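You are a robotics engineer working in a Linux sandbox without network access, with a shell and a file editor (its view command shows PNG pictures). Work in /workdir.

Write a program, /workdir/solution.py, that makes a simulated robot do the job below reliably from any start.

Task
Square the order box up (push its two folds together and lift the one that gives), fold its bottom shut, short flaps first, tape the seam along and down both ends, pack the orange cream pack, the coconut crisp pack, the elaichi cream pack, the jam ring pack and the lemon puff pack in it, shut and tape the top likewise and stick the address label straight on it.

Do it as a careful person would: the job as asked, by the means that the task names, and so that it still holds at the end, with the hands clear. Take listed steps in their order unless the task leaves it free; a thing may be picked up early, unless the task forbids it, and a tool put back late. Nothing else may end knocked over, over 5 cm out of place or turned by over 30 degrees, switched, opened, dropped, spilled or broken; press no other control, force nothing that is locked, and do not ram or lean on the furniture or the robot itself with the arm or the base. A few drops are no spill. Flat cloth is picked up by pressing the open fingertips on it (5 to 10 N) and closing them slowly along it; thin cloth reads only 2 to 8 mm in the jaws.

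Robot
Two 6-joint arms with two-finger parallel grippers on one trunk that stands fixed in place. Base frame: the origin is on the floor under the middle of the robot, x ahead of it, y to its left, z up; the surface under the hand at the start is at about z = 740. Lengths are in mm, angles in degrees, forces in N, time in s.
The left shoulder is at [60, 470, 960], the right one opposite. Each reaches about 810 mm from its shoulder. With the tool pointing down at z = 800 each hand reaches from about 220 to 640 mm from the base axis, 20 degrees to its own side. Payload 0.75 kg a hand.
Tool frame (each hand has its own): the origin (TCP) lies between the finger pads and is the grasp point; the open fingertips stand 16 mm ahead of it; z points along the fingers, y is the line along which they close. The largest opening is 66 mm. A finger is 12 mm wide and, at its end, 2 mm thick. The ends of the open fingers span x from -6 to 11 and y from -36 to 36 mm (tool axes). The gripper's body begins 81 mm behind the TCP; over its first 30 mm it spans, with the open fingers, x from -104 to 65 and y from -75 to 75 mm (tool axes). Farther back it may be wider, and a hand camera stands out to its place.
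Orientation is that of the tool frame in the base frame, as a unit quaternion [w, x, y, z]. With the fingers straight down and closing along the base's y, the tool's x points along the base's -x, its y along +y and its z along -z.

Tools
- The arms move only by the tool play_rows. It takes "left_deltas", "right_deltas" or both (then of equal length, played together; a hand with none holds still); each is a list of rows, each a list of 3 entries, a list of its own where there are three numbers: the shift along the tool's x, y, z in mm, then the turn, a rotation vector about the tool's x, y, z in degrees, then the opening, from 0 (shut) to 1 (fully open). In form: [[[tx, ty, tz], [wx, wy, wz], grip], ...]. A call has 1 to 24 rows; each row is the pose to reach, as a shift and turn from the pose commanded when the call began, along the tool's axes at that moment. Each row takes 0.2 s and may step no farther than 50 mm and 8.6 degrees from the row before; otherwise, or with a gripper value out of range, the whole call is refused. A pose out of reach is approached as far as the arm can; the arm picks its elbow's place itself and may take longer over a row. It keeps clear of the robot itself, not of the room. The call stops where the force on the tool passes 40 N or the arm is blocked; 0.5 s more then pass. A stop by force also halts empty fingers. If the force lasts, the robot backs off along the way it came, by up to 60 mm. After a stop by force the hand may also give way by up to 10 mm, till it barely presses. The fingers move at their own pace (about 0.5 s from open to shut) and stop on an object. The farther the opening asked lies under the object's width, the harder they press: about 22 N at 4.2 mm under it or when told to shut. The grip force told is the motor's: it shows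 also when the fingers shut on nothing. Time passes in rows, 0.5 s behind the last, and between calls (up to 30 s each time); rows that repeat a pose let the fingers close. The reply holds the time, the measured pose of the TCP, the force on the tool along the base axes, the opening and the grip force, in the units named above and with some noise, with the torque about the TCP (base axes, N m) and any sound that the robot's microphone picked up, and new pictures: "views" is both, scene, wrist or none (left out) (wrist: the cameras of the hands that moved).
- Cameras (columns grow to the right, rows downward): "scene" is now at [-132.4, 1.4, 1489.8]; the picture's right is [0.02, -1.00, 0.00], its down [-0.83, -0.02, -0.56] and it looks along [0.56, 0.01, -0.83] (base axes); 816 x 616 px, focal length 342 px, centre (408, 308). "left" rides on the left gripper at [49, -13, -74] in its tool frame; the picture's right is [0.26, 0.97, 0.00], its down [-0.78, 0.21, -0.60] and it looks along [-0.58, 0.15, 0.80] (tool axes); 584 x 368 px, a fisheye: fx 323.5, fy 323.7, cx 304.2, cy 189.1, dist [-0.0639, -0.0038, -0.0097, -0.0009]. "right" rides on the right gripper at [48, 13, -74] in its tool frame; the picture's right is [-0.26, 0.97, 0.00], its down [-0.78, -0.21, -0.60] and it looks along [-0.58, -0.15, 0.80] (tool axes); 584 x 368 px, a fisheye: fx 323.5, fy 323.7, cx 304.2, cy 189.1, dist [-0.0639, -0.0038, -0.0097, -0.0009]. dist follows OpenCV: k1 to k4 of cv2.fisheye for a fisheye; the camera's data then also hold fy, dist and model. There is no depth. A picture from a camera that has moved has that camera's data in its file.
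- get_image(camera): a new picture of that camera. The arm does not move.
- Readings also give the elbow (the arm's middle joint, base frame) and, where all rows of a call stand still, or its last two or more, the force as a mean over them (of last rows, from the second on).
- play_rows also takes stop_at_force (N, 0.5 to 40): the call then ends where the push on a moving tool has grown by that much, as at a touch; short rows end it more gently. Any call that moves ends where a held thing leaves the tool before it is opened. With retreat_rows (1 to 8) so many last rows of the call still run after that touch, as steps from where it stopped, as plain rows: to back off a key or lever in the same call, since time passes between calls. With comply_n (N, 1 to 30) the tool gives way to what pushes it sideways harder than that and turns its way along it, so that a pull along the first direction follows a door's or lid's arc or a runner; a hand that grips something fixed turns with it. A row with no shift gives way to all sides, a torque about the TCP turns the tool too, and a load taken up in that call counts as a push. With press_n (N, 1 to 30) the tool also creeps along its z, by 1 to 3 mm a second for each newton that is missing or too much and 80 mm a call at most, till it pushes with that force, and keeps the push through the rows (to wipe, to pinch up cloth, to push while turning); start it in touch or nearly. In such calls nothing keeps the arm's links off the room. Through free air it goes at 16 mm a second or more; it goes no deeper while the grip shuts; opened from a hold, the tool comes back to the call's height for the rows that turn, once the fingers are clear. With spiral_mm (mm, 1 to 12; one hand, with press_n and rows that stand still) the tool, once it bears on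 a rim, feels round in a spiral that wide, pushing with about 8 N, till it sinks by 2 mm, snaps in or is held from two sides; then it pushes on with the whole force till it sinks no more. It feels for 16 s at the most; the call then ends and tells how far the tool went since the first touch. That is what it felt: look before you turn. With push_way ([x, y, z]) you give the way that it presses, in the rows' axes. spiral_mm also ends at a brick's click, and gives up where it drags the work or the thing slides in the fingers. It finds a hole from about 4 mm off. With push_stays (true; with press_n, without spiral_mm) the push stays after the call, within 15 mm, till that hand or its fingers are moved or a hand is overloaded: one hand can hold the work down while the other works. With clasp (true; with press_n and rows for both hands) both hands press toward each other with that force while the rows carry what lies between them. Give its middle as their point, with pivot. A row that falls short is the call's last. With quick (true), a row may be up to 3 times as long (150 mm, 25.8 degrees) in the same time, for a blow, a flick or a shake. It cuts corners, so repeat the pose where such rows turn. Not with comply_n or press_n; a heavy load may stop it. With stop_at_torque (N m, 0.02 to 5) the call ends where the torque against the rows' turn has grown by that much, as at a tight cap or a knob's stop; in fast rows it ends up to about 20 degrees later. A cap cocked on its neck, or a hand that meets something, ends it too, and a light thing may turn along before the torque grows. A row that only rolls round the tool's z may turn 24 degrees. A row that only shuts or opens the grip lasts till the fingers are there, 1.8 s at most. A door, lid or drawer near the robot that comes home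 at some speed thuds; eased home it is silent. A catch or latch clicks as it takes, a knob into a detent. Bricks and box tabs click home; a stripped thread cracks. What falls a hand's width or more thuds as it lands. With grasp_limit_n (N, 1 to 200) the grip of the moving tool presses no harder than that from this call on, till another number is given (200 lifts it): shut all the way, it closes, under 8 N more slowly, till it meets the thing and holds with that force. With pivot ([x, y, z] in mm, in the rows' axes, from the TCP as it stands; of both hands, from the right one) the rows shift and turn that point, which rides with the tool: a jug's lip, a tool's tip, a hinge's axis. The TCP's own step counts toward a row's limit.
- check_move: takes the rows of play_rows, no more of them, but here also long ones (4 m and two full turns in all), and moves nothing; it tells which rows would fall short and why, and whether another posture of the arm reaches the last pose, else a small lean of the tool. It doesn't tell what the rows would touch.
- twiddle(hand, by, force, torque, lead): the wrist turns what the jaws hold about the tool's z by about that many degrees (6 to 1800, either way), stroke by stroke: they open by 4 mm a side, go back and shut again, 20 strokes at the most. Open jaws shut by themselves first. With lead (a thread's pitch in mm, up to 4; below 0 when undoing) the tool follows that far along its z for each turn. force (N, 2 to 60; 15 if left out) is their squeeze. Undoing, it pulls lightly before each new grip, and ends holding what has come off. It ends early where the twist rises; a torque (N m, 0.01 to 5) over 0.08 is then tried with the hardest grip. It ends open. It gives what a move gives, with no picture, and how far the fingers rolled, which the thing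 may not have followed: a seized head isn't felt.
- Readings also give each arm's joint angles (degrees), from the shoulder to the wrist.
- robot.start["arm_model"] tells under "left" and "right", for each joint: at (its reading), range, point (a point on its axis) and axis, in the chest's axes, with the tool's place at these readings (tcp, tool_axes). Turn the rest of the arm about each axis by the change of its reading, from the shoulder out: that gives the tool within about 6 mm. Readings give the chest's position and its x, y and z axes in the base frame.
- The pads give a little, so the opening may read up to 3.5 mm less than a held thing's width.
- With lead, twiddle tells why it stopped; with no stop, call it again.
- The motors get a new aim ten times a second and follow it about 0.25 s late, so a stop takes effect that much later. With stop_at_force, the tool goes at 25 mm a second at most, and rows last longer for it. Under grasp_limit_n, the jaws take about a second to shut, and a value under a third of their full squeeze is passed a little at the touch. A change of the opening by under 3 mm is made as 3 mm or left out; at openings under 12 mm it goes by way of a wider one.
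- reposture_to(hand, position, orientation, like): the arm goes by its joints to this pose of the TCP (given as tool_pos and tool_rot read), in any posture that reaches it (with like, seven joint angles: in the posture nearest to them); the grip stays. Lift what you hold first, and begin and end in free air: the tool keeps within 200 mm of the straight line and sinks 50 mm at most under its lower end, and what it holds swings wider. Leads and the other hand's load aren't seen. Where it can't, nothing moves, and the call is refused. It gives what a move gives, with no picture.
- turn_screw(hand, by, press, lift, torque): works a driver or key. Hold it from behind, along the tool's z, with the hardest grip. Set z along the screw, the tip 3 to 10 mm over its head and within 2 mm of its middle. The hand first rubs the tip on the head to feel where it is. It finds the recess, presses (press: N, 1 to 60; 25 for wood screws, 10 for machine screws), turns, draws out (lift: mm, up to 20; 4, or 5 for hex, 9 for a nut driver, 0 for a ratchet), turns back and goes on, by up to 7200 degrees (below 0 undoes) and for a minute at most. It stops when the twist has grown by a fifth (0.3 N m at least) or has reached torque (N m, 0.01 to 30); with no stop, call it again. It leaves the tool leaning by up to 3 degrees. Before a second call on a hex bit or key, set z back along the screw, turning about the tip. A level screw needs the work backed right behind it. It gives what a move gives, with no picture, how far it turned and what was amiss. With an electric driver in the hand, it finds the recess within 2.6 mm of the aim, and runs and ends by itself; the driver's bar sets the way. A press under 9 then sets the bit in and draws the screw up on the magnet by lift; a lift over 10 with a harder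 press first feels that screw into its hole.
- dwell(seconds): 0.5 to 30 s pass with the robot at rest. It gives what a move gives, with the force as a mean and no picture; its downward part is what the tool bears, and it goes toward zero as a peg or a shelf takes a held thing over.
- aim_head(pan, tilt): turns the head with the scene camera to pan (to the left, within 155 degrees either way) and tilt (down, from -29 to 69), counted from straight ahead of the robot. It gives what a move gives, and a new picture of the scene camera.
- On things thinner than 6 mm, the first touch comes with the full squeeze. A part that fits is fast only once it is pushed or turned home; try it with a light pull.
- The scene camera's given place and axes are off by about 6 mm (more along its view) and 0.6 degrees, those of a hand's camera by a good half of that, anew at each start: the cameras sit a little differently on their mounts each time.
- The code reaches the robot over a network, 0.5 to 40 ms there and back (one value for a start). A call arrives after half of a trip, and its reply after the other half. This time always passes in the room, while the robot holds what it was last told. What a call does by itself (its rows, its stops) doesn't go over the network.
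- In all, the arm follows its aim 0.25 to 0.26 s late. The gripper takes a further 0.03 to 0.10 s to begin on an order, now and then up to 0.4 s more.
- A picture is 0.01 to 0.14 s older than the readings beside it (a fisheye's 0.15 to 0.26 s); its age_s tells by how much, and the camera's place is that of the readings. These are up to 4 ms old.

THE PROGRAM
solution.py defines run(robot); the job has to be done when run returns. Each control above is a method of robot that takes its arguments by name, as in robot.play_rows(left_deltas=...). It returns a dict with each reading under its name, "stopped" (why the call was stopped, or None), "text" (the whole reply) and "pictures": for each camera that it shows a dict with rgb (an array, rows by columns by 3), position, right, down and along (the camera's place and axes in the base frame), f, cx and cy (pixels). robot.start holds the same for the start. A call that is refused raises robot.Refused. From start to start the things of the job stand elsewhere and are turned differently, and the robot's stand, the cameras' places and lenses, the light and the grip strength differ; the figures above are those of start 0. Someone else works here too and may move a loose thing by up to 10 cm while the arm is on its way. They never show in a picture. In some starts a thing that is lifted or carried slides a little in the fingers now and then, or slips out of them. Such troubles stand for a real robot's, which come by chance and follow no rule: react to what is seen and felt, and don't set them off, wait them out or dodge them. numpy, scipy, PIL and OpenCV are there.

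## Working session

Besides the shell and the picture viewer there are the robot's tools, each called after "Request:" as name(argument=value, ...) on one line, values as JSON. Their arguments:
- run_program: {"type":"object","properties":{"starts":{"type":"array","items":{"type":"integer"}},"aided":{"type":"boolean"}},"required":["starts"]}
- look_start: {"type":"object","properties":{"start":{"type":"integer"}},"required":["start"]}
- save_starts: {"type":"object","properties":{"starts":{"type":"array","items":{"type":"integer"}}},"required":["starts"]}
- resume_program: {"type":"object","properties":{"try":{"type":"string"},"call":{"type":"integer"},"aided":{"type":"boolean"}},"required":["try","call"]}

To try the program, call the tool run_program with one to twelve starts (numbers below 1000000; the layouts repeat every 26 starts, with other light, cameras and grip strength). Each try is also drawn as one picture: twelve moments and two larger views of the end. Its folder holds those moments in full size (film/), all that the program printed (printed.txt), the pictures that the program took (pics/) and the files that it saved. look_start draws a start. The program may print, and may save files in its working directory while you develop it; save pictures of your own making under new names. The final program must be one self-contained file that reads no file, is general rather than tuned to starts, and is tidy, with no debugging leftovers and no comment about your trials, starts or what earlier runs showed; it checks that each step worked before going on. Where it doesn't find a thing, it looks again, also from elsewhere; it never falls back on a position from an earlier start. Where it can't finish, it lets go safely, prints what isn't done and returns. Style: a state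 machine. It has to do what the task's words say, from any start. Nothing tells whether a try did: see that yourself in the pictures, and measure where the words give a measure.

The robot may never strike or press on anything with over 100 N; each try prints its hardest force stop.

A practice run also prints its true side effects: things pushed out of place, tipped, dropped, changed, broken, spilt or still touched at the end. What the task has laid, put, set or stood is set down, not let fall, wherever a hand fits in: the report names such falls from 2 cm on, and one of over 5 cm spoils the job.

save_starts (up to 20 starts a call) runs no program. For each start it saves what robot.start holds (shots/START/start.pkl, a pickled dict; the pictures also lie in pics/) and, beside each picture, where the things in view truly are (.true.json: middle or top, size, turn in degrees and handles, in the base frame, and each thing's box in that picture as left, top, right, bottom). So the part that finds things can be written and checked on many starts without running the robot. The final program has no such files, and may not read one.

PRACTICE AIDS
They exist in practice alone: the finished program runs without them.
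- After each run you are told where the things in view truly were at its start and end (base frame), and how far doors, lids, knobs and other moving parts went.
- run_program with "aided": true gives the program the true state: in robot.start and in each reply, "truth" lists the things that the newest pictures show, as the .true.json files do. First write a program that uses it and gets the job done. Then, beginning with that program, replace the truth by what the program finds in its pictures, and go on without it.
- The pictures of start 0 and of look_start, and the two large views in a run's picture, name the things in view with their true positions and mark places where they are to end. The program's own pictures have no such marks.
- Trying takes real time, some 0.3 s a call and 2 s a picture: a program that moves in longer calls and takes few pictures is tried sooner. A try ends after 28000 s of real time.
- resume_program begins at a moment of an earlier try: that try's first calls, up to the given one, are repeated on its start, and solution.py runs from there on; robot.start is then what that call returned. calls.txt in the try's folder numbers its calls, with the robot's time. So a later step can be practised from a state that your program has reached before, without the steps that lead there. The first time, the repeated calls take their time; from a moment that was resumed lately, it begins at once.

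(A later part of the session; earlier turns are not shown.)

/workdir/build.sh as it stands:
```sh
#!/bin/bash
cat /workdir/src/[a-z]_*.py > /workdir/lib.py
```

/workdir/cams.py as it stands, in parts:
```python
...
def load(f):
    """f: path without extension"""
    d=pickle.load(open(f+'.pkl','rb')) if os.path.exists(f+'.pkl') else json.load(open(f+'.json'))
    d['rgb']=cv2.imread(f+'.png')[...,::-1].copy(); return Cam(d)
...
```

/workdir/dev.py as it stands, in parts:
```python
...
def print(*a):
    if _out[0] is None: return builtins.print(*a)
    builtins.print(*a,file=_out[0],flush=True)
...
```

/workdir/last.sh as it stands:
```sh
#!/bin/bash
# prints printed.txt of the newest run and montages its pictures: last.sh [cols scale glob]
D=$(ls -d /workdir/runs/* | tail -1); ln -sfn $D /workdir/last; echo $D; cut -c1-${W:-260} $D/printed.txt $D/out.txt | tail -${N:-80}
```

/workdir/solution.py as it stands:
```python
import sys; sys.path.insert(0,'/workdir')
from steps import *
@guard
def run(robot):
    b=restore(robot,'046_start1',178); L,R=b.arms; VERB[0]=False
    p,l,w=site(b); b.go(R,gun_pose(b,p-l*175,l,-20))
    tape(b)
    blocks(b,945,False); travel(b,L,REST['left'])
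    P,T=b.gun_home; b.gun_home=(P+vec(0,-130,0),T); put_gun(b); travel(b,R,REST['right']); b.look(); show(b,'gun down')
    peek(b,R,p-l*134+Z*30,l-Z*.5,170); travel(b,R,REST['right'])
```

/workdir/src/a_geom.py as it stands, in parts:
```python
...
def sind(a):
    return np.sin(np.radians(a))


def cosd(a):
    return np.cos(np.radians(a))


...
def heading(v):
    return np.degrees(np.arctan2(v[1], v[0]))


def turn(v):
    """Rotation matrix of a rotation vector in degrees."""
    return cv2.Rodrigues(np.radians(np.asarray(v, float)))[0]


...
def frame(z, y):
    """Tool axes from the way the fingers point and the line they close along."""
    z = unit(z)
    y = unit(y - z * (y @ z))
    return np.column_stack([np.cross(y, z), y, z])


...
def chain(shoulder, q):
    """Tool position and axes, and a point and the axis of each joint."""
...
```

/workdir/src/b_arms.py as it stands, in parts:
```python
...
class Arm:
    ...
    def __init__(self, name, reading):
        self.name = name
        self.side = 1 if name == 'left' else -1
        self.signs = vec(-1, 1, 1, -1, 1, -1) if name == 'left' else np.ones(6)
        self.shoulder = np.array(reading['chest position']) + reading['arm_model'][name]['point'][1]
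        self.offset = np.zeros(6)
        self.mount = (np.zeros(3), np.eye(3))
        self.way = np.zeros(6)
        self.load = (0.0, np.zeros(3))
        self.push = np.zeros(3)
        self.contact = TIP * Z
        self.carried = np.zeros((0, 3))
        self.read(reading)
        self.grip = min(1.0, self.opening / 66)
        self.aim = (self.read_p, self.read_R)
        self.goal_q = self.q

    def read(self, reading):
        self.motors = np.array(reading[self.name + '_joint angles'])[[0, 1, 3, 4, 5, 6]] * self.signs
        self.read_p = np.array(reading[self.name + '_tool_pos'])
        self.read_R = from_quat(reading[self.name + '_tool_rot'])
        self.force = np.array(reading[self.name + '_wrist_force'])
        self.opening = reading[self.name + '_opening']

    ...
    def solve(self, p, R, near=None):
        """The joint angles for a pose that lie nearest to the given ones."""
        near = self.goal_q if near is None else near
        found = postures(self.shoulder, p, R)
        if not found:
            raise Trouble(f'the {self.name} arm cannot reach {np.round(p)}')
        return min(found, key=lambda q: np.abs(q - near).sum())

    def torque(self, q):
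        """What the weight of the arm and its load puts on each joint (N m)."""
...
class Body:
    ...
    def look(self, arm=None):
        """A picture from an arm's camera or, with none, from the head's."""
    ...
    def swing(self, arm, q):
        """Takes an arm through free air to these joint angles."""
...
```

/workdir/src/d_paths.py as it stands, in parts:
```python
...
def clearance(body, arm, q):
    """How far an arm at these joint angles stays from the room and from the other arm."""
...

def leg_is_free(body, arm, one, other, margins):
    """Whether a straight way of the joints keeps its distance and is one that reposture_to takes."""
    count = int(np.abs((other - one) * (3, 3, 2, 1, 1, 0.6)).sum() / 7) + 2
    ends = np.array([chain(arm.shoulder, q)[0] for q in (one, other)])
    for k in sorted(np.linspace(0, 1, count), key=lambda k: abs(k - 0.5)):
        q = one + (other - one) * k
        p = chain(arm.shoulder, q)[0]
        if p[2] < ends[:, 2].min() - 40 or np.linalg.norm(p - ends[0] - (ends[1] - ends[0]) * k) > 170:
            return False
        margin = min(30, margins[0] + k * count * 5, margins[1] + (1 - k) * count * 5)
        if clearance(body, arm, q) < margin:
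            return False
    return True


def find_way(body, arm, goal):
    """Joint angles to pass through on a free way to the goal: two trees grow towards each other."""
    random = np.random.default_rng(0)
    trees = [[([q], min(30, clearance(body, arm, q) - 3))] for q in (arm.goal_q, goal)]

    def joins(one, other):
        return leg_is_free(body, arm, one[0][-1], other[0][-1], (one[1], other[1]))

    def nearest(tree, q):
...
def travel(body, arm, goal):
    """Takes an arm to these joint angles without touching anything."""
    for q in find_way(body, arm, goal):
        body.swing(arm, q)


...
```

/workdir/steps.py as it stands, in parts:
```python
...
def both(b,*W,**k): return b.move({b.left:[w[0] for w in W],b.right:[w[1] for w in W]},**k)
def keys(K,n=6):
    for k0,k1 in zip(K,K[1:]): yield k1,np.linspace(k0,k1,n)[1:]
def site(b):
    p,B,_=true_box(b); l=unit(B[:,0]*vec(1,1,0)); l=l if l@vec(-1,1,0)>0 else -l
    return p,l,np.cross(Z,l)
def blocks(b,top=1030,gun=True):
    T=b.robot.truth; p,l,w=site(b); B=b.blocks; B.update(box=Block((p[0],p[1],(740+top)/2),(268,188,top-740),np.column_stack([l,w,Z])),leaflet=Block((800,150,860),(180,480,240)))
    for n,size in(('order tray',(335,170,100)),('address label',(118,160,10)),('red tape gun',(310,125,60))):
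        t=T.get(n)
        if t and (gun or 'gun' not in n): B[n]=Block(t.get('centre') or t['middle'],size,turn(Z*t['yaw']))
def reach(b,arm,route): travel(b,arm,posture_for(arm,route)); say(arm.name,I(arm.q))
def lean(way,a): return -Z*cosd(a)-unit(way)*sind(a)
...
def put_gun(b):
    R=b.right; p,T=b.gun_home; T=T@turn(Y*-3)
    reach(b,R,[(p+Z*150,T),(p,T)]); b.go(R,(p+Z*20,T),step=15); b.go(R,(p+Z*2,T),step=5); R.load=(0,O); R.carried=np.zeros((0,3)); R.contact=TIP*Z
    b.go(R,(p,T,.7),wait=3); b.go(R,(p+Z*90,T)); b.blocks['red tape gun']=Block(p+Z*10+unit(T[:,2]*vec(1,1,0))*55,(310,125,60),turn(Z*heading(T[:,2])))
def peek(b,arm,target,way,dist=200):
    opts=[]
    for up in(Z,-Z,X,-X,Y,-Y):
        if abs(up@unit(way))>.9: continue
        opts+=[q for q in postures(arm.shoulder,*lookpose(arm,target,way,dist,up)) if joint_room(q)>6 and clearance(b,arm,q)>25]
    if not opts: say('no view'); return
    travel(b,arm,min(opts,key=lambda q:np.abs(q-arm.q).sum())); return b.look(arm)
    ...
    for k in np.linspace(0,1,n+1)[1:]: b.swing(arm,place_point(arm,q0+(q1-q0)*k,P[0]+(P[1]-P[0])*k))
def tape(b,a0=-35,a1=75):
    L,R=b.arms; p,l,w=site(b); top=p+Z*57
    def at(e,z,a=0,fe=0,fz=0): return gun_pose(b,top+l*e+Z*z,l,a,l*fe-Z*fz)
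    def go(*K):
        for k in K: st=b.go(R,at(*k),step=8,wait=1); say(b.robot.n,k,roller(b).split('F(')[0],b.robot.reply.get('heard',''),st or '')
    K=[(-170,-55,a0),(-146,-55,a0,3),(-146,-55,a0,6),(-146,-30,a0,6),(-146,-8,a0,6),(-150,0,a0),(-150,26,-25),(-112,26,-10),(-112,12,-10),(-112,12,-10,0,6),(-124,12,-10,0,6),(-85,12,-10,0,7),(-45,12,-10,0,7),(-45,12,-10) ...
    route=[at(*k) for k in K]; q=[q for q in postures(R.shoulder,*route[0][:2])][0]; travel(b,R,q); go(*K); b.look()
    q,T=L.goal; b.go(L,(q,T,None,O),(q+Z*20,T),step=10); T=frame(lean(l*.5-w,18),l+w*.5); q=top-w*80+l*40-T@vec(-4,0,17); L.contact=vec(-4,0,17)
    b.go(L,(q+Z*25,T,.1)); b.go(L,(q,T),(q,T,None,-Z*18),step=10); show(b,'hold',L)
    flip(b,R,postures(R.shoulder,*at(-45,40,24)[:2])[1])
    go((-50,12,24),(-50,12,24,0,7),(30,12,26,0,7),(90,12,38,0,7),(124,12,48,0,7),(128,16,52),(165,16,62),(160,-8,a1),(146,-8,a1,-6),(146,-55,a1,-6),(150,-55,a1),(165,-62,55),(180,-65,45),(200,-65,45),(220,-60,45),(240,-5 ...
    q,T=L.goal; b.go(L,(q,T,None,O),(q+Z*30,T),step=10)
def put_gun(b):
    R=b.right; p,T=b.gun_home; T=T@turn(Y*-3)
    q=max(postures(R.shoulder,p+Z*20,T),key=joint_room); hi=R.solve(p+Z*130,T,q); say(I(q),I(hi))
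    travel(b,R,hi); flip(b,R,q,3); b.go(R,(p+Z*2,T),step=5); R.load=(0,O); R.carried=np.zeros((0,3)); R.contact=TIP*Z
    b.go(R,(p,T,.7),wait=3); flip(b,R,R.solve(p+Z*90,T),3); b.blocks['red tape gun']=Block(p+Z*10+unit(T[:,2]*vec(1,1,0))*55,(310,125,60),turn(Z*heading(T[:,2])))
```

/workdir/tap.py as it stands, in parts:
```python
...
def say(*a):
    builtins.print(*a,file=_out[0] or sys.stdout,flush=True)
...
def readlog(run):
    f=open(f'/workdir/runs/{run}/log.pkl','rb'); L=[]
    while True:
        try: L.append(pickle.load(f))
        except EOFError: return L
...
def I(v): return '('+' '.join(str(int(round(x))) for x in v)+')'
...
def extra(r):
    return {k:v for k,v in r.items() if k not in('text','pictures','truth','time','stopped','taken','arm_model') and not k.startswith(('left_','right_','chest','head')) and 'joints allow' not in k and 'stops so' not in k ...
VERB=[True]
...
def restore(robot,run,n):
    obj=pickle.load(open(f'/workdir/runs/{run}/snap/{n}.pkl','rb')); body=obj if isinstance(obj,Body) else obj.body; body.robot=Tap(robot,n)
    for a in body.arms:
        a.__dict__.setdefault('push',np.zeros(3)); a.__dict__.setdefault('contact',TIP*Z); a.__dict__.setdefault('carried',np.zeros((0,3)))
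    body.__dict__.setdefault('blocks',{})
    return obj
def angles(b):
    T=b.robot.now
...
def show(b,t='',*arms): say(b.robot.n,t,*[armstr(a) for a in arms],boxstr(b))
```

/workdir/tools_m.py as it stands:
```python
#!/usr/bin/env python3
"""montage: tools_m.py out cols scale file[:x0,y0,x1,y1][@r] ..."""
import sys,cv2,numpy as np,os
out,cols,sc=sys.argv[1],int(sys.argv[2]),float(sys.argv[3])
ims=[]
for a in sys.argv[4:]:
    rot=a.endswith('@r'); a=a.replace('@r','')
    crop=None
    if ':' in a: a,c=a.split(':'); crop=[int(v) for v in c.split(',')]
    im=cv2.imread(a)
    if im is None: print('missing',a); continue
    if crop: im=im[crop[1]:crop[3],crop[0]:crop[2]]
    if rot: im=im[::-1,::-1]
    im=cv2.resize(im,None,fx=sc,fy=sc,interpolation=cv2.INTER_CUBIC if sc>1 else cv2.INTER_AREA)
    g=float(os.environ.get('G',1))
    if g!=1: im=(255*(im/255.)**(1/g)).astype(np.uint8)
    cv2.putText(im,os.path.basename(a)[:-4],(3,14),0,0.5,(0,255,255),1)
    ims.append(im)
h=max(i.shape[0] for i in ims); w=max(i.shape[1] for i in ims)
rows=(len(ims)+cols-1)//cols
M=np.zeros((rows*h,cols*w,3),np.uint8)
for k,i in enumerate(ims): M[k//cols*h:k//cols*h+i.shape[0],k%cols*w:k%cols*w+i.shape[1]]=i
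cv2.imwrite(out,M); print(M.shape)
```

```bash
cd /workdir; cat > tmp/t1.py <<'E'
import sys; sys.path.insert(0,'/workdir')
from steps import *
for e in readlog('052_start1'):
    n=e['n']
    if 179<=n<=187:
        b=pickle.load(open(f'/workdir/runs/052_start1/snap/{n}.pkl','rb')); R=b.right
        print(n,e['name'],'t',e['r']['time'],'goal',R.goal_q,'q-goal',R.q-R.goal_q,'cmd-goal',R.solve(*R.aim)+R.offset-R.goal_q,'F',e['r']['right_wrist_force'],extra(e['r']),len(e['k'].get('right_deltas',[])))
        g=[t for t in e['r']['truth'] if t['name'] in('order box',)]; print('   ',[(t['centre'],t['yaw'],t.get('tilt')) for t in g])
E
python tmp/t1.py; ls runs/052_start1/film
```

```text
179 play_rows t 339.6 goal [ 10.7  32.5  60.8  54.9  60.  129.9] q-goal [-0.1  0.   0.1 -0.1 -0.2 -0.3] cmd-goal [-0.1 -0.6 -1.5  1.1  0.2  0.4] F [-4.5, -1.8, -4.9]  4
    [([348.0, -141.0, 884.0], -36.0, 90)]
180 reposture_to t 341.3 goal [ -7.    9.1  90.5  48.2  31.2 110.6] q-goal [-0.3  0.2 -0.  -0.8  0.1  0.9] cmd-goal [-0.1 -2.3 -0.1 -0.1 -0.5 -0.4] F [5.4, -0.6, -3.2]  0
    [([348.0, -141.0, 884.0], -36.0, 90)]
181 reposture_to t 342.9 goal [  6.   45.7  45.6  61.5  71.1 138.9] q-goal [ 0.3  0.3 -0.4 -0.1  0.2 -0.1] cmd-goal [ 0.1 -0.6 -1.4  1.3  0.2  0.4] F [-7.0, -0.9, -4.5]  0
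    [([348.0, -141.0, 884.0], -36.0, 90)]
182 play_rows t 343.9 goal [  6.   45.7  45.6  61.5  71.1 138.9] q-goal [ 0.2  0.3 -0.4 -0.1  0.2 -0.1] cmd-goal [ 0.1 -0.6 -1.4  1.3  0.2  0.4] F [-6.4, -0.9, -5.4]  2
    [([348.0, -141.0, 884.0], -36.0, 90)]
183 play_rows t 345.4 goal [  7.7  40.4  55.1  62.7  67.6 135.6] q-goal [ 0.   4.3  0.7  0.4 -0.3 -0.9] cmd-goal [ 1.3 -2.8  0.1  1.7  0.   1.4] F [24.1, 1.2, -7.5]  5
    [([348.0, -142.0, 884.0], -36.0, 90)]
184 play_rows t 346.4 goal [  7.7  40.4  55.1  62.7  67.6 135.6] q-goal [ 1.   4.2  0.7  0.5 -0.3 -0.6] cmd-goal [ 2.6 -2.8  0.3  2.1  0.4  3.1] F [22.9, 1.7, -8.1]  2
    [([348.0, -142.0, 884.0], -36.0, 90)]
185 play_rows t 348.3 goal [  8.9  44.5  51.4  60.4  69.7 139.5] q-goal [0. 0. 0. 0. 0. 0.] cmd-goal [ 0.  -0.1 -0.  -0.1  0.1  0.1] F [2.9, -0.6, -2.7] {'stopped in row 5 (right hand)': 'the arm was blocked; the commanded pose is now the measured one'} 5
    [([347.0, -142.0, 884.0], -36.0, 90)]
186 play_rows t 351.5 goal [  7.7  40.1  46.7  59.9  71.8 143.8] q-goal [ 1.4 -0.6 -0.8  0.1  0.4  1.7] cmd-goal [ 2.4 -2.8 -1.2  0.8  0.8  3.8] F [3.4, -0.8, -4.8]  13
    [([347.0, -142.0, 884.0], -36.0, 90)]
187 play_rows t 353.0 goal [  7.4  41.3  43.   59.3  73.3 145.9] q-goal [-0.2 -0.7 -0.5 -0.2 -0.   0.7] cmd-goal [-0.1 -0.6 -1.4 -0.1  0.2  0.4] F [-6.7, -1.2, -6.4]  5
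    [([348.0, -142.0, 884.0], -36.0, 90)]
00_338s.png
01_338s.png
02_338s.png
03_358s.png
04_358s.png
05_369s.png
06_369s.png
07_390s.png
08_390s.png
09_411s.png
10_411s.png
11_426s.png
```

```bash
cd /workdir; cat > tmp/t1.py <<'E'
import sys,glob; sys.path.insert(0,'/workdir')
from steps import *
rows=[]
for f in glob.glob('runs/0[2-5]*/snap/*.pkl'):
    b=pickle.load(open(f,'rb'))
    if not isinstance(b,Body): continue
    for a in b.arms:
        t=a.torque(a.q)[1]
        if t>8.6 and a.way[1]<0: rows.append((round(t,1),f[5:8]+'/'+f.split('/')[-1][:-4],a.name[0],round((a.q-a.goal_q)[1],1)))
seen=set()
for r in sorted(rows,reverse=True):
    if (r[0],r[3]) not in seen: print(r,end=' '); seen.add((r[0],r[3]))
E
python tmp/t1.py
```

```text
(np.float64(10.9), '052/185', 'r', np.float64(0.0)) (np.float64(10.9), '052/184', 'r', np.float64(4.2)) (np.float64(10.9), '052/183', 'r', np.float64(4.3)) (np.float64(10.7), '052/186', 'r', np.float64(-0.6)) (np.float64(10.5), '052/215', 'r', np.float64(0.1)) (np.float64(10.5), '051/242', 'r', np.float64(-0.2)) (np.float64(10.5), '051/241', 'r', np.float64(0.2)) (np.float64(10.3), '052/188', 'r', np.float64(-0.3)) (np.float64(10.1), '052/226', 'r', np.float64(-0.3)) (np.float64(10.1), '052/225', 'r', np.float64(-0.2)) (np.float64(10.1), '052/218', 'r', np.float64(-0.0)) (np.float64(9.8), '052/219', 'r', np.float64(0.2)) (np.float64(9.7), '051/254', 'r', np.float64(0.1)) (np.float64(9.7), '050/201', 'r', np.float64(0.0)) (np.float64(9.6), '051/247', 'r', np.float64(0.4)) (np.float64(9.6), '049/189', 'r', np.float64(-0.0)) (np.float64(9.6), '049/182', 'r', np.float64(-0.1)) (np.float64(9.6), '049/181', 'r', np.float64(0.1)) (np.float64(9.5), '049/190', 'r', np.float64(-0.1)) (np.float64(9.3), '049/191', 'r', np.float64(0.4)) (np.float64(9.2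), '051/248', 'r', np.float64(0.1)) (np.float64(9.2), '047/179', 'r', np.float64(0.3)) (np.float64(9.1), '052/190', 'r', np.float64(-0.4)) (np.float64(9.1), '052/189', 'r', np.float64(-0.3)) (np.float64(9.0), '052/191', 'r', np.float64(-0.6)) (np.float64(9.0), '049/192', 'r', np.float64(0.8)) (np.float64(9.0), '047/185', 'r', np.float64(0.1)) (np.float64(9.0), '047/184', 'r', np.float64(0.3)) (np.float64(9.0), '047/180', 'r', np.float64(0.2)) (np.float64(8.9), '051/249', 'r', np.float64(0.1)) (np.float64(8.9), '046/185', 'r', np.float64(0.8)) (np.float64(8.8), '052/193', 'r', np.float64(-0.5)) (np.float64(8.8), '051/221', 'r', np.float64(0.3)) (np.float64(8.7), '049/193', 'r', np.float64(1.0)) (np.float64(8.7), '047/187', 'r', np.float64(0.1)) 
```

```bash
cd /workdir; cat runs/049_start1/solution.py | tail -12; cut -c1-150 runs/049_start1/out.txt; ls runs/045_start1/p runs/046_start1/p | grep png
```

```text
from steps import *
@guard
def run(robot):
    b=restore(robot,'046_start1',178); L,R=b.arms; VERB[0]=False
    p,l,w=site(b); top=p+Z*57
    def at(e,z,a=0,fe=0,fz=0): return gun_pose(b,top+l*e+Z*z,l,a,l*fe-Z*fz)
    def go(*K):
        for k in K: st=b.go(R,at(*k),step=8,wait=1); say(b.robot.n,k,roller(b),st or '')
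    b.go(L,(*L.goal,None,-Z*22))
    go((-160,-55,-12),(-146,-55,-12,3),(-146,-45,-12,5),(-146,-55,-12,5),(-146,-45,-12,7),(-146,-55,-12,7),(-146,-45,-12,9),(-146,-55,-12,9),(-146,-45,-12,11),(-146,-25,-12,11),(-146,-5,-12,11)); show(b)
    go((-143,6,-6,9,2),(-138,12,0,6,4),(-125,12,5,3,7),(-100,12,5,2,8),(-60,12,5,2,8)); b.look()
    go((-60,12,-10,0,6),(-60,12,-25,0,6),(-60,13,-40,0,5),(-60,15,-52,0,5),(-60,18,-60,0,5)); b.look()
180 (-160, -55, -12) roller(-162 -1 -56) a-12 kin(-161 -1 -55) push(0 0 0) F(3 4 -6) o22  
181 (-146, -55, -12, 3) roller(-145 0 -58) a-12 kin(-142 -1 -56) push(3 1 1) F(-7 -4 -4) o22  
182 (-146, -45, -12, 5) roller(-146 -3 -51) a-10 kin(-135 -2 -46) push(3 0 2) F(-3 -2 -5) o22  
183 (-146, -55, -12, 5) roller(-144 -8 -59) a-9 kin(-131 -4 -52) push(3 1 1) F(-4 -1 -2) o22  
184 (-146, -45, -12, 7) roller(-144 -9 -52) a-9 kin(-127 -3 -44) push(4 0 2) F(-3 -1 -6) o22 {'heard': 'rip'} 
185 (-146, -55, -12, 7) roller(-145 -12 -62) a-8 kin(-125 -4 -51) push(4 1 1) F(-5 -1 -2) o22  
186 (-146, -45, -12, 9) roller(-144 -12 -51) a-7 kin(-122 -4 -41) push(5 -1 1) F(-6 -1 -5) o22  
187 (-146, -55, -12, 9) roller(-146 -11 -63) a-6 kin(-120 -6 -51) push(5 1 1) F(-7 0 -3) o23  
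188 (-146, -45, -12, 11) roller(-144 -11 -56) a-7 kin(-118 -5 -44) push(7 2 3) F(-6 -1 -7) o23  
189 (-146, -25, -12, 11) roller(-146 -12 -36) a-6 kin(-116 -6 -23) push(7 2 2) F(-6 -1 -7) o23 {'heard': 'rip'} 
190 (-146, -5, -12, 11) roller(-145 -12 -14) a-6 kin(-116 -6 -1) push(7 1 2) F(-5 1 -7) o23 {'heard': 'rip'} 
190  box(400 -66 883) l144/-0 w/-0 h/-90 e3 bbf=90 fbf=90 ftf=2 lbf=90 lw=92 rbf=90
191 (-143, 6, -6, 9, 2) roller(-145 -8 -11) a-0 kin(-115 -3 -1) push(5 1 3) F(-8 -5 -2) o23  
192 (-138, 12, 0, 6, 4) roller(-145 -4 -7) a5 kin(-115 0 1) push(3 -1 1) F(-6 -5 -2) o23  
193 (-125, 12, 5, 3, 7) roller(-145 -3 -11) a11 kin(-120 6 -6) push(2 0 2) F(-4 -6 -2) o22  
194 (-100, 12, 5, 2, 8) roller(-145 -1 -11) a14 kin(-120 11 -8) push(5 2 3) F(-7 -5 -3) o22  
195 (-60, 12, 5, 2, 8) roller(-145 -1 -8) a20 kin(-108 11 -7) push(9 2 3) F(-10 -5 -2) o24  
198 (-60, 12, -10, 0, 6) roller(-145 -8 -16) a7 kin(-102 3 -6) push(5 3 2) F(-3 4 -6) o24  
199 (-60, 12, -25, 0, 6) roller(-146 -5 -33) a-6 kin(-105 3 -13) push(5 4 2) F(-1 3 -5) o24 {'heard': 'rip'} 
200 (-60, 13, -40, 0, 5) roller(-146 -5 -48) a-19 kin(-110 4 -19) push(7 4 4) F(-3 3 -4) o24 {'heard': 'rip'} 
201 (-60, 15, -52, 0, 5) roller(-145 -5 -60) a-30 kin(-114 2 -24) push(8 5 4) F(-4 2 -4) o25  
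202 (-60, 18, -60, 0, 5) roller(-146 -4 -68) a-36 kin(-116 1 -26) push(10 5 5) F(-4 3 -4) o25  
166_scene.png
173_right.png
173_right.png
178_scene.png
189_scene.png
191_right.png
193_left.png
```

```bash
cd /workdir; python - <<'E'
import re
s=open('src/d_paths.py').read()
old=s[s.index('def leg_is_free'):s.index('def find_way')]
new='''def leg_is_free(body, arm, one, other, margins):
    """Whether a straight way of the joints keeps its distance and spares what is carried."""
    count = int(np.abs((other - one) * (3, 3, 2, 1, 1, 0.6)).sum() / 7) + 2
    for k in sorted(np.linspace(0, 1, count), key=lambda k: abs(k - 0.5)):
        q = one + (other - one) * k
        margin = min(30, margins[0] + k * count * 5, margins[1] + (1 - k) * count * 5)
        if clearance(body, arm, q) < margin or (chain(arm.shoulder, q)[1] @ arm.underside)[2] > 0.55:
            return False
    return True


'''
s=s.replace(old,new)
s=s.replace('''    for q in find_way(body, arm, goal):
        body.swing(arm, q)
''','''    for end in find_way(body, arm, goal):
        start = arm.goal_q
        count = int(np.abs((end - start) / (40, 30, 30, 50, 40, 70)).max()) + 1
        for q in np.linspace(start, end, count + 1)[1:]:
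            body.swing(arm, q)
''')
open('src/d_paths.py','w').write(s)
s=open('src/b_arms.py').read()
s=s.replace("        self.carried = np.zeros((0, 3))\n","        self.carried = np.zeros((0, 3))\n        self.underside = Z\n")
open('src/b_arms.py','w').write(s)
s=open('tap.py').read()
s=s.replace("a.__dict__.setdefault('push',np.zeros(3));","a.__dict__.setdefault('push',np.zeros(3)); a.__dict__.setdefault('underside',Z);")
open('tap.py','w').write(s)
s=open('steps.py').read()
s=s.replace("def tape(b,a0=-35,a1=75)","def tape(b,a0=-15,a1=70)")
s=s.replace("K=[(-170,-55,a0),(-146,-55,a0,3),(-146,-55,a0,6),(-146,-30,a0,6),(-146,-8,a0,6),(-150,0,a0),(-150,26,-25),(-112,26,-10),(-112,12,-10),(-112,12,-10,0,6),(-124,12,-10,0,6),(-85,12,-10,0,7)","K=[(-170,-55,a0),(-146,-55,a0,3),(-138,-55,a0,6),(-138,-30,a0,6),(-138,0,a0,6),(-152,0,a0),(-150,26,-10),(-113,26,-10),(-113,12,-10),(-113,12,-10,0,7),(-85,12,-10,0,7)")
s=s.replace("travel(b,R,q); go(*K); b.look()","travel(b,R,q); go(*K[:8]); b.look(R); go(*K[8:]); b.look()")
open('steps.py','w').write(s)
E
./build.sh; sed -i 's/b.go(R,gun_pose(b,p-l\*175,l,-20))/R.underside=-R.gun[:,2]; b.look(R)/' solution.py; python dry.py 046_start1 178 | tail -2 | cut -c1-300
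```

```text
dry ok, 160 s,  {'hands': (11, [64, 7, 128, 122], ['(413 30 931)', '(293 26 1140)']), 'table': (1, [64, 9, 134], ''), 'stand': (41, [64, 7, 128, 122], ''), 'pitch': (2, [64, 9, 133, 117], ''), 'room': (5, [64, 7, 125], '')}
```

Request:
resume_program(try="046_start1", call=178, aided=true)

```text
start 1: the program ran to its end; ended at 450 s after 79 calls; force stops 0; side effects: none; picture: runs/053_start1/film.png
truly, at the start (base frame, mm): order box middle [421.0, 104.0, 742.0], turned -84.0 degrees; orange cream pack middle [313.0, 355.0, 766.0], turned -84.0 degrees; order box inside top [374.0, 99.0, 833.0], turned -84.0 degrees; coconut crisp pack middle [376.0, 367.0, 766.0], turned -87.0 degrees; elaichi cream pack middle [440.0, 367.0, 766.0], turned -83.0 degrees; jam ring pack middle [503.0, 379.0, 766.0], turned -86.0 degrees; lemon puff pack middle [568.0, 379.0, 766.0], turned -84.0 degrees; address label middle [637.0, -190.0, 815.0], turned -90.0 degrees; order box back bottom flap middle [340.0, -85.0, 752.0], turned to 0.0 degrees (shut 90.0, open 0.0); order box back wall middle [438.0, -75.0, 752.0], turned to 178.0 degrees (shut 90.0, open 0.0); order box front bottom flap middle [322.0, 94.0, 742.0], turned to 0.0 degrees (shut 90.0, open 0.0); order box left bottom flap middle [322.0, 135.0, 749.0], turned to 0.0 degrees (shut 90.0, open 0.0); order box left wall middle [417.0, 144.0, 749.0], turned to 2.0 degrees (shut 90.0, open 0.0); order tray middle [440.0, 370.0, 746.0], turned -85.0 degrees; order box back top flap middle [537.0, -65.0, 752.0], turned to 0.0 degrees (shut 90.0, open 0.0); order box front top flap middle [519.0, 114.0, 742.0], turned to 0.0 degrees (shut 90.0, open 0.0)
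truly, at the end (base frame, mm): order box middle [347.0, -142.0, 884.0], turned -36.0 degrees; orange cream pack middle [313.0, 355.0, 766.0], turned -84.0 degrees; order box inside top [402.0, -68.0, 931.0], turned -36.0 degrees; coconut crisp pack middle [376.0, 367.0, 766.0], turned -87.0 degrees; elaichi cream pack middle [440.0, 367.0, 766.0], turned -83.0 degrees; jam ring pack middle [503.0, 379.0, 766.0], turned -86.0 degrees; lemon puff pack middle [568.0, 379.0, 766.0], turned -84.0 degrees; address label middle [637.0, -190.0, 815.0], turned -90.0 degrees; red tape gun middle [423.0, -465.0, 769.0], turned -10.0 degrees; order tray middle [440.0, 370.0, 746.0], turned -85.0 degrees
truly, parts that move: order box back bottom flap turns from 90 (shut) to 0 (open) degrees: 0 at the start, 0 to 90.3 on the way, 90.2 at the end; order box back wall turns from 90 (shut) to 0 (open) degrees: 178 at the start, 88.3 to 178 on the way, 88.3 at the end; order box front bottom flap turns from 90 (shut) to 0 (open) degrees: 0 at the start, 0 to 90.3 on the way, 90.1 at the end; order box left bottom flap turns from 90 (shut) to 0 (open) degrees: 0 at the start, 0 to 90 on the way, 90 at the end; order box left wall turns from 90 (shut) to 0 (open) degrees: 2 at the start, 2 to 91.7 on the way, 91.7 at the end; order box back top flap turns from 90 (shut) to 0 (open) degrees: 0 at the start, -0.5 to 0 on the way, -0.5 at the end; order box front top flap turns from 90 (shut) to 0 (open) degrees: 0 at the start, 0 to 1.9 on the way, 1.6 at the end; order box left top flap turns from 90 (shut) to 0 (open) degrees: -0 at the start, -0 to -0 on the way, -0 at the end
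```

```bash
cd /workdir; ./last.sh; ls last/p | grep png | tr '\n' ' '
```

```text
/workdir/runs/053_start1
185 (-170, -55, -15) roller(-170 0 -57) a-15 kin(-168 -2 -55) push(0 2 1)   
186 (-146, -55, -15, 3) roller(-143 1 -58) a-15 kin(-142 -2 -57) push(3 1 1)   
187 (-138, -55, -15, 6) roller(-144 -5 -67) a-10 kin(-124 -3 -56) push(4 1 2)   
188 (-138, -30, -15, 6) roller(-144 -5 -42) a-10 kin(-124 -2 -30) push(3 0 2)   
189 (-138, 0, -15, 6) roller(-144 -6 -13) a-10 kin(-123 -4 -2) push(4 2 3)   
190 (-152, 0, -15) roller(-167 -8 -10) a-11 kin(-152 1 -1) push(0 -1 -1)   
191 (-150, 26, -10) roller(-169 -13 17) a-5 kin(-153 -1 25) push(0 0 0)   
192 (-113, 26, -10) roller(-131 -10 13) a-5 kin(-116 2 21) push(0 0 1)   
195 (-113, 12, -10) roller(-123 -9 11) a-7 kin(-111 -2 18) push(0 -1 -3)  rip 
196 (-113, 12, -10, 0, 7) roller(-118 -8 11) a-8 kin(-112 -1 17) push(0 0 -9)   
197 (-85, 12, -10, 0, 7) roller(-98 -5 11) a-7 kin(-92 1 17) push(1 -2 -10)  rip 
198 (-45, 12, -10, 0, 7) roller(-56 4 10) a-8 kin(-52 2 14) push(1 -3 -9)  rip 
199 (-45, 12, -10) roller(-51 4 10) a-9 kin(-48 1 14) push(0 -1 -1)   
200 (-45, 36, -10) roller(-48 2 31) a-9 kin(-45 0 35) push(0 1 1)   
205 hold L(416 26 953) lag(1 2 -4) push(-1 1 -15) F(0 0 21) o6 box(400 -66 883) l144/0 w/-0 h/-90 e4 bbf=90 fbf=90 lbf=90 lw=92 rbf=90 rw=92
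211 (-50, 12, 24) roller(-53 0 10) a24 kin(-50 -3 12) push(0 3 1)   
212 (-50, 12, 24, 0, 7) roller(-55 -1 10) a25 kin(-50 -3 12) push(0 4 -5)   
213 (30, 12, 26, 0, 7) roller(13 0 10) a30 kin(26 0 8) push(1 2 -4)  rip, rip 
214 (90, 12, 38, 0, 7) roller(77 2 10) a41 kin(90 1 5) push(1 2 -4)  rip, rip 
215 (124, 12, 48, 0, 7) roller(114 3 11) a51 kin(126 2 2) push(0 0 -4)  rip, rip 
216 (128, 16, 52) roller(124 -1 15) a52 kin(129 -1 14) push(0 2 1)   
217 (165, 16, 62) roller(163 -3 14) a62 kin(167 -1 12) push(-1 3 1)   
218 (160, -8, 70) roller(155 2 -10) a70 kin(160 0 -14) push(0 2 2)   
219 (146, -8, 70, -6) roller(145 2 -10) a70 kin(149 -2 -12) push(-7 3 1)  rip 
220 (146, -55, 70, -6) roller(146 8 -56) a70 kin(148 -2 -54) push(-7 2 0)  rip 
221 (150, -55, 70) roller(150 20 -63) a69 kin(151 2 -63) push(0 0 2)   
222 (165, -62, 55) roller(168 17 -73) a53 kin(170 4 -72) push(0 -1 3)   
223 (180, -65, 45) roller(184 14 -75) a43 kin(185 5 -74) push(0 -1 3)   
224 (200, -65, 45) roller(204 13 -74) a43 kin(205 2 -72) push(0 1 3)   
225 (220, -60, 45) roller(224 14 -69) a43 kin(225 3 -68) push(0 0 3)   
226 (240, -50, 45) roller(246 14 -59) a43 kin(246 4 -57) push(0 0 3)  snap 
227 (240, 0, 45) roller(246 9 -10) a43 kin(247 2 -8) push(-1 1 3)   
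228 (200, 50, 45) roller(205 13 40) a43 kin(206 3 41) push(0 0 4)   
(4 13 153 21 -20 -9) (4 -15 149 -28 15 38)
249 gun down box(347 -50 884) l0/0 w/0 h/90 e0 
178_scene.png 180_right.png 194_right.png 202_scene.png 249_scene.png 254_right.png 
```

```bash
cd /workdir; P=last/p; ./tools_m.py tmp/m.png 2 1.3 $P/180_right.png $P/194_right.png $P/249_scene.png:200,130,784,498 $P/254_right.png
```

```text
(956, 1518, 3)
```

View /workdir/tmp/m.png

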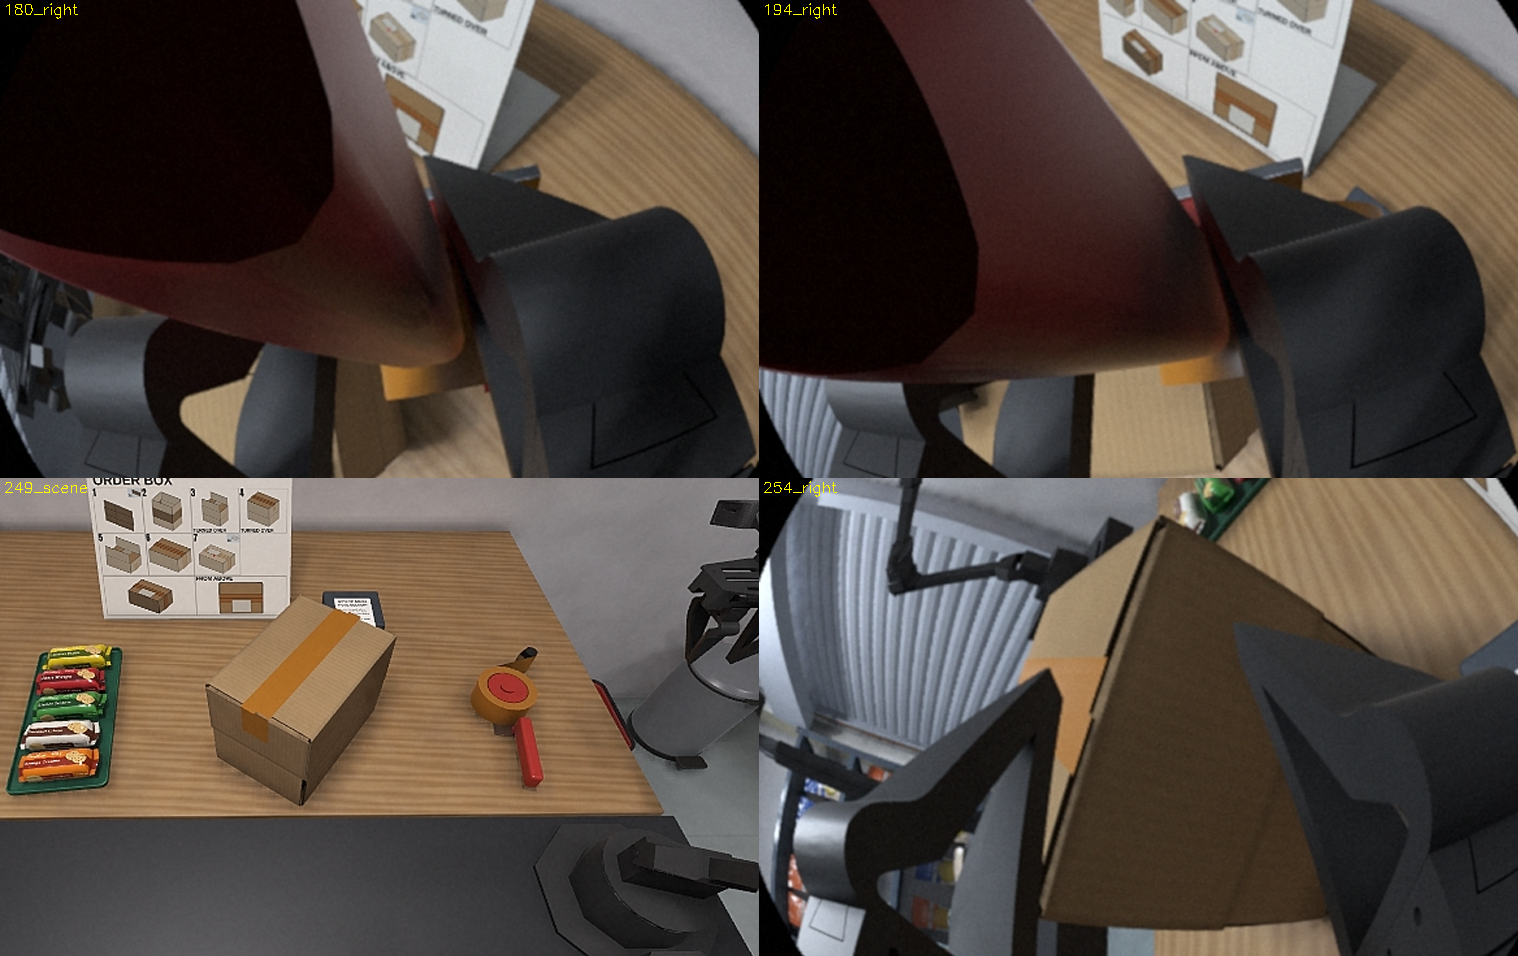

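```bash
cd /workdir
python - <<'E'
s=open('steps.py').read()
a=s.index("    K=[(-170,-55,a0)"); z=s.index("\n",a)
s=s[:a]+"    K=[(-170,-50,a0),(-146,-50,a0,3),(-124,-50,a0,8),(-124,-25,a0,8),(-124,6,a0,8),(-150,6,a0),(-150,34,-10),(-111,34,-10),(-111,14,-10),(-111,14,-10,0,7),(-80,12,-10,0,7),(-45,12,-10,0,7),(-45,12,-10),(-45,36,-10)]"+s[z:]
s=s.replace("(150,-55,a1),(165,-62,55),(180,-65,45),(200,-65,45),(220,-60,45),(240,-50,45),(240,0,45),(200,50,45))","(144,-55,45,-5),(144,-55,30,-5),(138,-55,30,-7),(138,-65,22,-7),(175,-60,30),(220,-50,45),(240,0,45),(200,50,45))")
s+='''
def yaw_by_walls(b,c1,psi1,z=27,off=55,f=4):
    c,l,_=site(b); psi=heading(l); sg=np.sign(psi1-psi)
    def at(c,psi,out,f=0,up=0):
        l,w,_=turn(Z*psi).T; res=[]
        for s,a in zip((1,-1),b.arms):
            T=frame(lean(s*l,15),w*s); a.contact=vec(8,0,17); res.append((c+s*l*(134+out)+s*w*sg*off+Z*(z+up)-T@a.contact,T,.8,-s*l*f))
        return res
    W=[at(c+(c1-c)*k,psi+(psi1-psi)*k,0,f) for k in np.linspace(0,1,10)]
    for i,a in enumerate(b.arms): reach(b,a,[w[i] for w in [at(c,psi,20,0,60),at(c,psi,15)]+W])
    both(b,at(c,psi,15)); both(b,*W[:5],step=12,spin=3); show(b,'half',*b.arms); both(b,*W[5:],step=12,spin=3); show(b,'turned',*b.arms)
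    both(b,at(c1,psi1,0),at(c1,psi1,15),at(c1,psi1,20,0,70)); b.look(); show(b,'free')
def turn_over(b,c1,way=1,f=8):
    c,l,w=site(b); p0=c-Z*14
    def at(x,y,z,a,t,f,out=0):
        res=[]; up=turn(l*a*way)@Z; t0=t if a<90 else -t
        for s,arm in zip((1,-1),b.arms):
            T=frame(-s*l*cosd(t0)-up*sind(t0),np.cross(-s*l,up)); arm.contact=vec(2-6*np.clip(t0/10,-1,1),0,17)
            res.append((vec(x,y,z)+s*l*(133+out)-T@arm.contact,T,.8,-s*l*f))
        return res
    m=(p0+c1)[:2]/2
    K=[(*p0,0,15,f),(*p0[:2],925,0,5,f),(*m,930,45,0,f),(*m,930,90,0,f),(*m,930,135,0,f),(*c1[:2],915,180,0,f),(*c1[:2],850,180,10,f),(*c1[:2],809,180,12,f)]
    first=[(w[0]+Z*60,w[1]) for w in at(*p0,0,15,0,30)]
    for i,a in enumerate(b.arms): reach(b,a,[first[i]]+[at(*k)[i] for _,ks in keys(K) for k in ks])
    both(b,at(*p0,0,15,0,30)); both(b,at(*p0,0,15,0,3),at(*K[0]),step=10,wait=2); show(b,'clasp',*b.arms)
    for k,ks in keys(K,8): both(b,*[at(*k) for k in ks],step=15); show(b,I(k[2:5]),*b.arms)
    k=K[-1][:5]; both(b,at(*k,0),at(*k,0,25),step=10); show(b,'down'); both(b,[(w[0]+Z*100,w[1]) for w in at(*k,0,40)]); b.look(); show(b,'end')
'''
open('steps.py','w').write(s)
E
cat > solution.py <<'E'
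import sys; sys.path.insert(0,'/workdir')
from steps import *
import steps
@guard
def run(robot):
    b=restore(robot,'046_start1',178); L,R=b.arms; VERB[0]=False
    p,l,w=site(b); R.underside=-R.gun[:,2]
    tape(b)
    blocks(b,945,False); travel(b,L,REST['left'])
    P,T=b.gun_home; b.gun_home=(P+vec(0,-130,0),T); put_gun(b); R.underside=Z
    peek(b,R,p-l*134+Z*30,l-Z*.5,170); travel(b,R,REST['right']); b.look(); b.look(); say('---',b.robot.n)
    c1=vec(400,-40,884)
    if robot.__class__.__name__=='Fake': steps.site=lambda b:(p,l,w)
    yaw_by_walls(b,c1,92)
    if robot.__class__.__name__=='Fake': steps.site=lambda b:(c1,*turn(Z*92).T[:2])
    blocks(b,945,False)
    turn_over(b,vec(400,-20,0),WAY)
WAY=1
E
python dry.py 046_start1 178 | tail -3 | cut -c1-300; sed -i 's/WAY=1/WAY=-1/' solution.py;  python dry.py 046_start1 178 | tail -3 | cut -c1-300
```

```text
DRY FAILED Trouble('the left arm has no posture for [298.  76. 984.]') [64, 14, 144, 14]
DRY FAILED Trouble('the left arm has no posture for [298.  76. 984.]') [64, 14, 144, 14]
```

```bash
cd /workdir; python - <<'E'
s=open('steps.py').read()
s=s.replace("T=frame(lean(s*l,15),w*s); a.contact=vec(8,0,17); res.append((c+s*l*(134+out)","T=frame(lean(s*l,24),-w*s); a.contact=vec(-4,0,17); res.append((c+s*l*(134+out)")
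open('steps.py','w').write(s)
E
python dry.py 046_start1 178 | tail -3 | cut -c1-300; sed -i 's/WAY=-1/WAY=1/' solution.py;  python dry.py 046_start1 178 | tail -3 | cut -c1-300
```

```text
dry ok, 245 s,  {'hands': (8, [64, 8, 128, 122], ['(413 30 931)', '(249 59 1093)']), 'table': (-70, [64, 17, 159, 3], ''), 'stand': (54, [64, 8, 128, 122], ''), 'pitch': (2, [64, 10, 133, 117], ''), 'room': (5, [64, 8, 125], '')}
dry ok, 242 s,  {'hands': (8, [64, 8, 128, 122], ['(413 30 931)', '(249 59 1093)']), 'table': (-70, [64, 17, 159, 3], ''), 'stand': (31, [64, 17, 160, 3], ''), 'pitch': (2, [64, 10, 133, 117], ''), 'room': (5, [64, 8, 125], '')}
```

```bash
cd /workdir; python - <<'E'
s=open('tap.py').read()
s=s.replace("    body.__dict__.setdefault('blocks',{})\n","    body.__dict__.setdefault('blocks',{})\n    if robot.__class__.__name__=='Fake': robot.arms={a.name:a for a in body.arms}\n")
open('tap.py','w').write(s)
E
python dry.py 046_start1 178 | tail -3 | cut -c1-300; sed -i 's/WAY=1/WAY=-1/' solution.py;  python dry.py 046_start1 178 | tail -3 | cut -c1-300
```

```text
dry ok, 242 s,  {'hands': (8, [64, 8, 128, 122], ['(413 30 931)', '(249 59 1093)']), 'table': (3, [64, 10, 134], ''), 'stand': (54, [64, 8, 128, 122], ''), 'pitch': (2, [64, 10, 133, 117], ''), 'room': (5, [64, 8, 125], '')}
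dry ok, 245 s,  {'hands': (8, [64, 8, 128, 122], ['(413 30 931)', '(249 59 1093)']), 'table': (3, [64, 10, 134], ''), 'stand': (54, [64, 8, 128, 122], ''), 'pitch': (2, [64, 10, 133, 117], ''), 'room': (5, [64, 8, 125], '')}
```

Request:
resume_program(try="046_start1", call=178, aided=true)

```text
start 1: the program ran to its end; ended at 457 s after 78 calls; force stops 0; side effects: none; picture: runs/054_start1/film.png
truly, at the start (base frame, mm): order box middle [421.0, 104.0, 742.0], turned -84.0 degrees; orange cream pack middle [313.0, 355.0, 766.0], turned -84.0 degrees; order box inside top [374.0, 99.0, 833.0], turned -84.0 degrees; coconut crisp pack middle [376.0, 367.0, 766.0], turned -87.0 degrees; elaichi cream pack middle [440.0, 367.0, 766.0], turned -83.0 degrees; jam ring pack middle [503.0, 379.0, 766.0], turned -86.0 degrees; lemon puff pack middle [568.0, 379.0, 766.0], turned -84.0 degrees; address label middle [637.0, -190.0, 815.0], turned -90.0 degrees; order box back bottom flap middle [340.0, -85.0, 752.0], turned to 0.0 degrees (shut 90.0, open 0.0); order box back wall middle [438.0, -75.0, 752.0], turned to 178.0 degrees (shut 90.0, open 0.0); order box front bottom flap middle [322.0, 94.0, 742.0], turned to 0.0 degrees (shut 90.0, open 0.0); order box left bottom flap middle [322.0, 135.0, 749.0], turned to 0.0 degrees (shut 90.0, open 0.0); order box left wall middle [417.0, 144.0, 749.0], turned to 2.0 degrees (shut 90.0, open 0.0); order tray middle [440.0, 370.0, 746.0], turned -85.0 degrees; order box back top flap middle [537.0, -65.0, 752.0], turned to 0.0 degrees (shut 90.0, open 0.0); order box front top flap middle [519.0, 114.0, 742.0], turned to 0.0 degrees (shut 90.0, open 0.0)
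truly, at the end (base frame, mm): order box middle [346.0, -141.0, 884.0], turned -37.0 degrees; orange cream pack middle [313.0, 355.0, 766.0], turned -84.0 degrees; order box inside top [401.0, -68.0, 931.0], turned -37.0 degrees; coconut crisp pack middle [376.0, 367.0, 766.0], turned -87.0 degrees; elaichi cream pack middle [440.0, 367.0, 766.0], turned -83.0 degrees; jam ring pack middle [503.0, 379.0, 766.0], turned -86.0 degrees; lemon puff pack middle [568.0, 379.0, 766.0], turned -84.0 degrees; address label middle [637.0, -190.0, 815.0], turned -90.0 degrees; red tape gun middle [425.0, -465.0, 769.0], turned -15.0 degrees; order tray middle [440.0, 370.0, 746.0], turned -85.0 degrees
truly, parts that move: order box back bottom flap turns from 90 (shut) to 0 (open) degrees: 0 at the start, 0 to 90.3 on the way, 90.2 at the end; order box back wall turns from 90 (shut) to 0 (open) degrees: 178 at the start, 88.3 to 178 on the way, 88.3 at the end; order box front bottom flap turns from 90 (shut) to 0 (open) degrees: 0 at the start, 0 to 90.3 on the way, 90.1 at the end; order box left bottom flap turns from 90 (shut) to 0 (open) degrees: 0 at the start, 0 to 90 on the way, 90 at the end; order box left wall turns from 90 (shut) to 0 (open) degrees: 2 at the start, 2 to 91.7 on the way, 91.7 at the end; order box back top flap turns from 90 (shut) to 0 (open) degrees: 0 at the start, -0.4 to 0 on the way, -0.4 at the end; order box front top flap turns from 90 (shut) to 0 (open) degrees: 0 at the start, 0 to 2.2 on the way, 1.4 at the end; order box left top flap turns from 90 (shut) to 0 (open) degrees: -0 at the start, -0 to -0 on the way, -0 at the end
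```

```bash
cd /workdir; ./last.sh; ls last/p | grep png | tr '\n' ' '
```

```text
/workdir/runs/054_start1
181 (-170, -50, -15) roller(-168 -2 -51) a-15 kin(-167 -2 -50) push(0 1 0)   
182 (-146, -50, -15, 3) roller(-145 1 -54) a-15 kin(-142 -1 -51) push(3 0 0)   
183 (-124, -50, -15, 8) roller(-146 -7 -64) a-7 kin(-116 -4 -50) push(8 1 0)   
184 (-124, -25, -15, 8) roller(-145 -8 -41) a-7 kin(-114 -3 -27) push(7 1 2)  rip 
185 (-124, 6, -15, 8) roller(-145 -9 -8) a-6 kin(-115 -4 6) push(6 0 2)  rip 
186 (-150, 6, -15) roller(-167 -7 -5) a-10 kin(-149 -4 6) push(0 0 0)   
187 (-150, 34, -10) roller(-169 -9 24) a-5 kin(-153 -2 33) push(0 -1 0)   
188 (-111, 34, -10) roller(-127 -9 21) a-6 kin(-112 -1 30) push(0 -2 1)   
191 (-111, 14, -10) roller(-122 -9 10) a-7 kin(-108 -5 19) push(0 -1 -3)   
192 (-111, 14, -10, 0, 7) roller(-118 -5 10) a-8 kin(-110 -4 16) push(0 0 -7)  rip 
193 (-80, 12, -10, 0, 7) roller(-80 4 11) a-12 kin(-87 1 10) push(0 -3 -8)  rip 
194 (-45, 12, -10, 0, 7) roller(-45 2 11) a-12 kin(-52 1 10) push(0 -3 -8)  rip 
195 (-45, 12, -10) roller(-42 4 11) a-12 kin(-49 1 10) push(0 -2 0)  rip 
196 (-45, 36, -10) roller(-42 0 34) a-12 kin(-48 -2 34) push(0 1 1)   
201 hold L(416 26 953) lag(0 2 -5) push(-1 0 -15) F(-1 1 20) o7 box(399 -67 883) l143/-0 w/-0 h/-90 e3 bbf=90 fbf=90 lbf=90 lw=92 rbf=90 rw=92
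207 (-50, 12, 24) roller(-43 -3 11) a22 kin(-50 -5 14) push(0 4 1)   
208 (-50, 12, 24, 0, 7) roller(-43 -4 10) a22 kin(-48 -5 13) push(0 3 -6)   
209 (30, 12, 26, 0, 7) roller(15 1 11) a29 kin(23 -2 9) push(1 3 -4)  rip 
210 (90, 12, 38, 0, 7) roller(80 1 10) a40 kin(87 1 7) push(1 1 -5)  rip, rip 
211 (124, 12, 48, 0, 7) roller(115 -1 10) a50 kin(124 1 4) push(1 0 -4)  rip, rip 
212 (128, 16, 52) roller(123 -2 17) a53 kin(130 -2 13) push(0 3 2)   
213 (165, 16, 62) roller(160 -8 18) a63 kin(166 -1 12) push(-1 3 1)   
214 (160, -8, 70) roller(155 -12 -6) a71 kin(160 0 -13) push(0 2 2)   
215 (146, -8, 70, -6) roller(147 9 -11) a69 kin(148 -1 -11) push(-7 1 1)  rip 
216 (146, -55, 70, -6) roller(150 36 -73) a64 kin(137 -2 -55) push(-5 3 1)  rip 
217 (144, -55, 45, -5) roller(153 27 -70) a39 kin(133 2 -56) push(-3 0 1)   
218 (144, -55, 30, -5) roller(167 21 -60) a23 kin(143 0 -51) push(-5 0 -1)   
219 (138, -55, 30, -7) roller(163 18 -57) a23 kin(140 0 -48) push(-8 -2 -4)   
220 (138, -65, 22, -7) roller(168 14 -52) a16 kin(145 -4 -46) push(-9 -5 -12)   
221 (175, -60, 30) roller(197 17 -70) a23 kin(175 1 -61) push(0 1 1)   
222 (220, -50, 45) roller(239 20 -65) a38 kin(222 1 -53) push(-1 2 1)  snap 
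223 (240, 0, 45) roller(264 21 -20) a37 kin(245 3 -8) push(0 1 3)   
224 (200, 50, 45) roller(224 23 29) a37 kin(206 4 41) push(0 0 3)   
(4 13 153 21 -20 -9) (4 -15 149 -28 15 38)
--- 256
FAILED Trouble('the left arm has no posture for [ 181. -104.  985.]') [64, 14, 144, 14, 615]
178_scene.png 190_right.png 198_scene.png 247_right.png 254_scene.png 256_scene.png 
```

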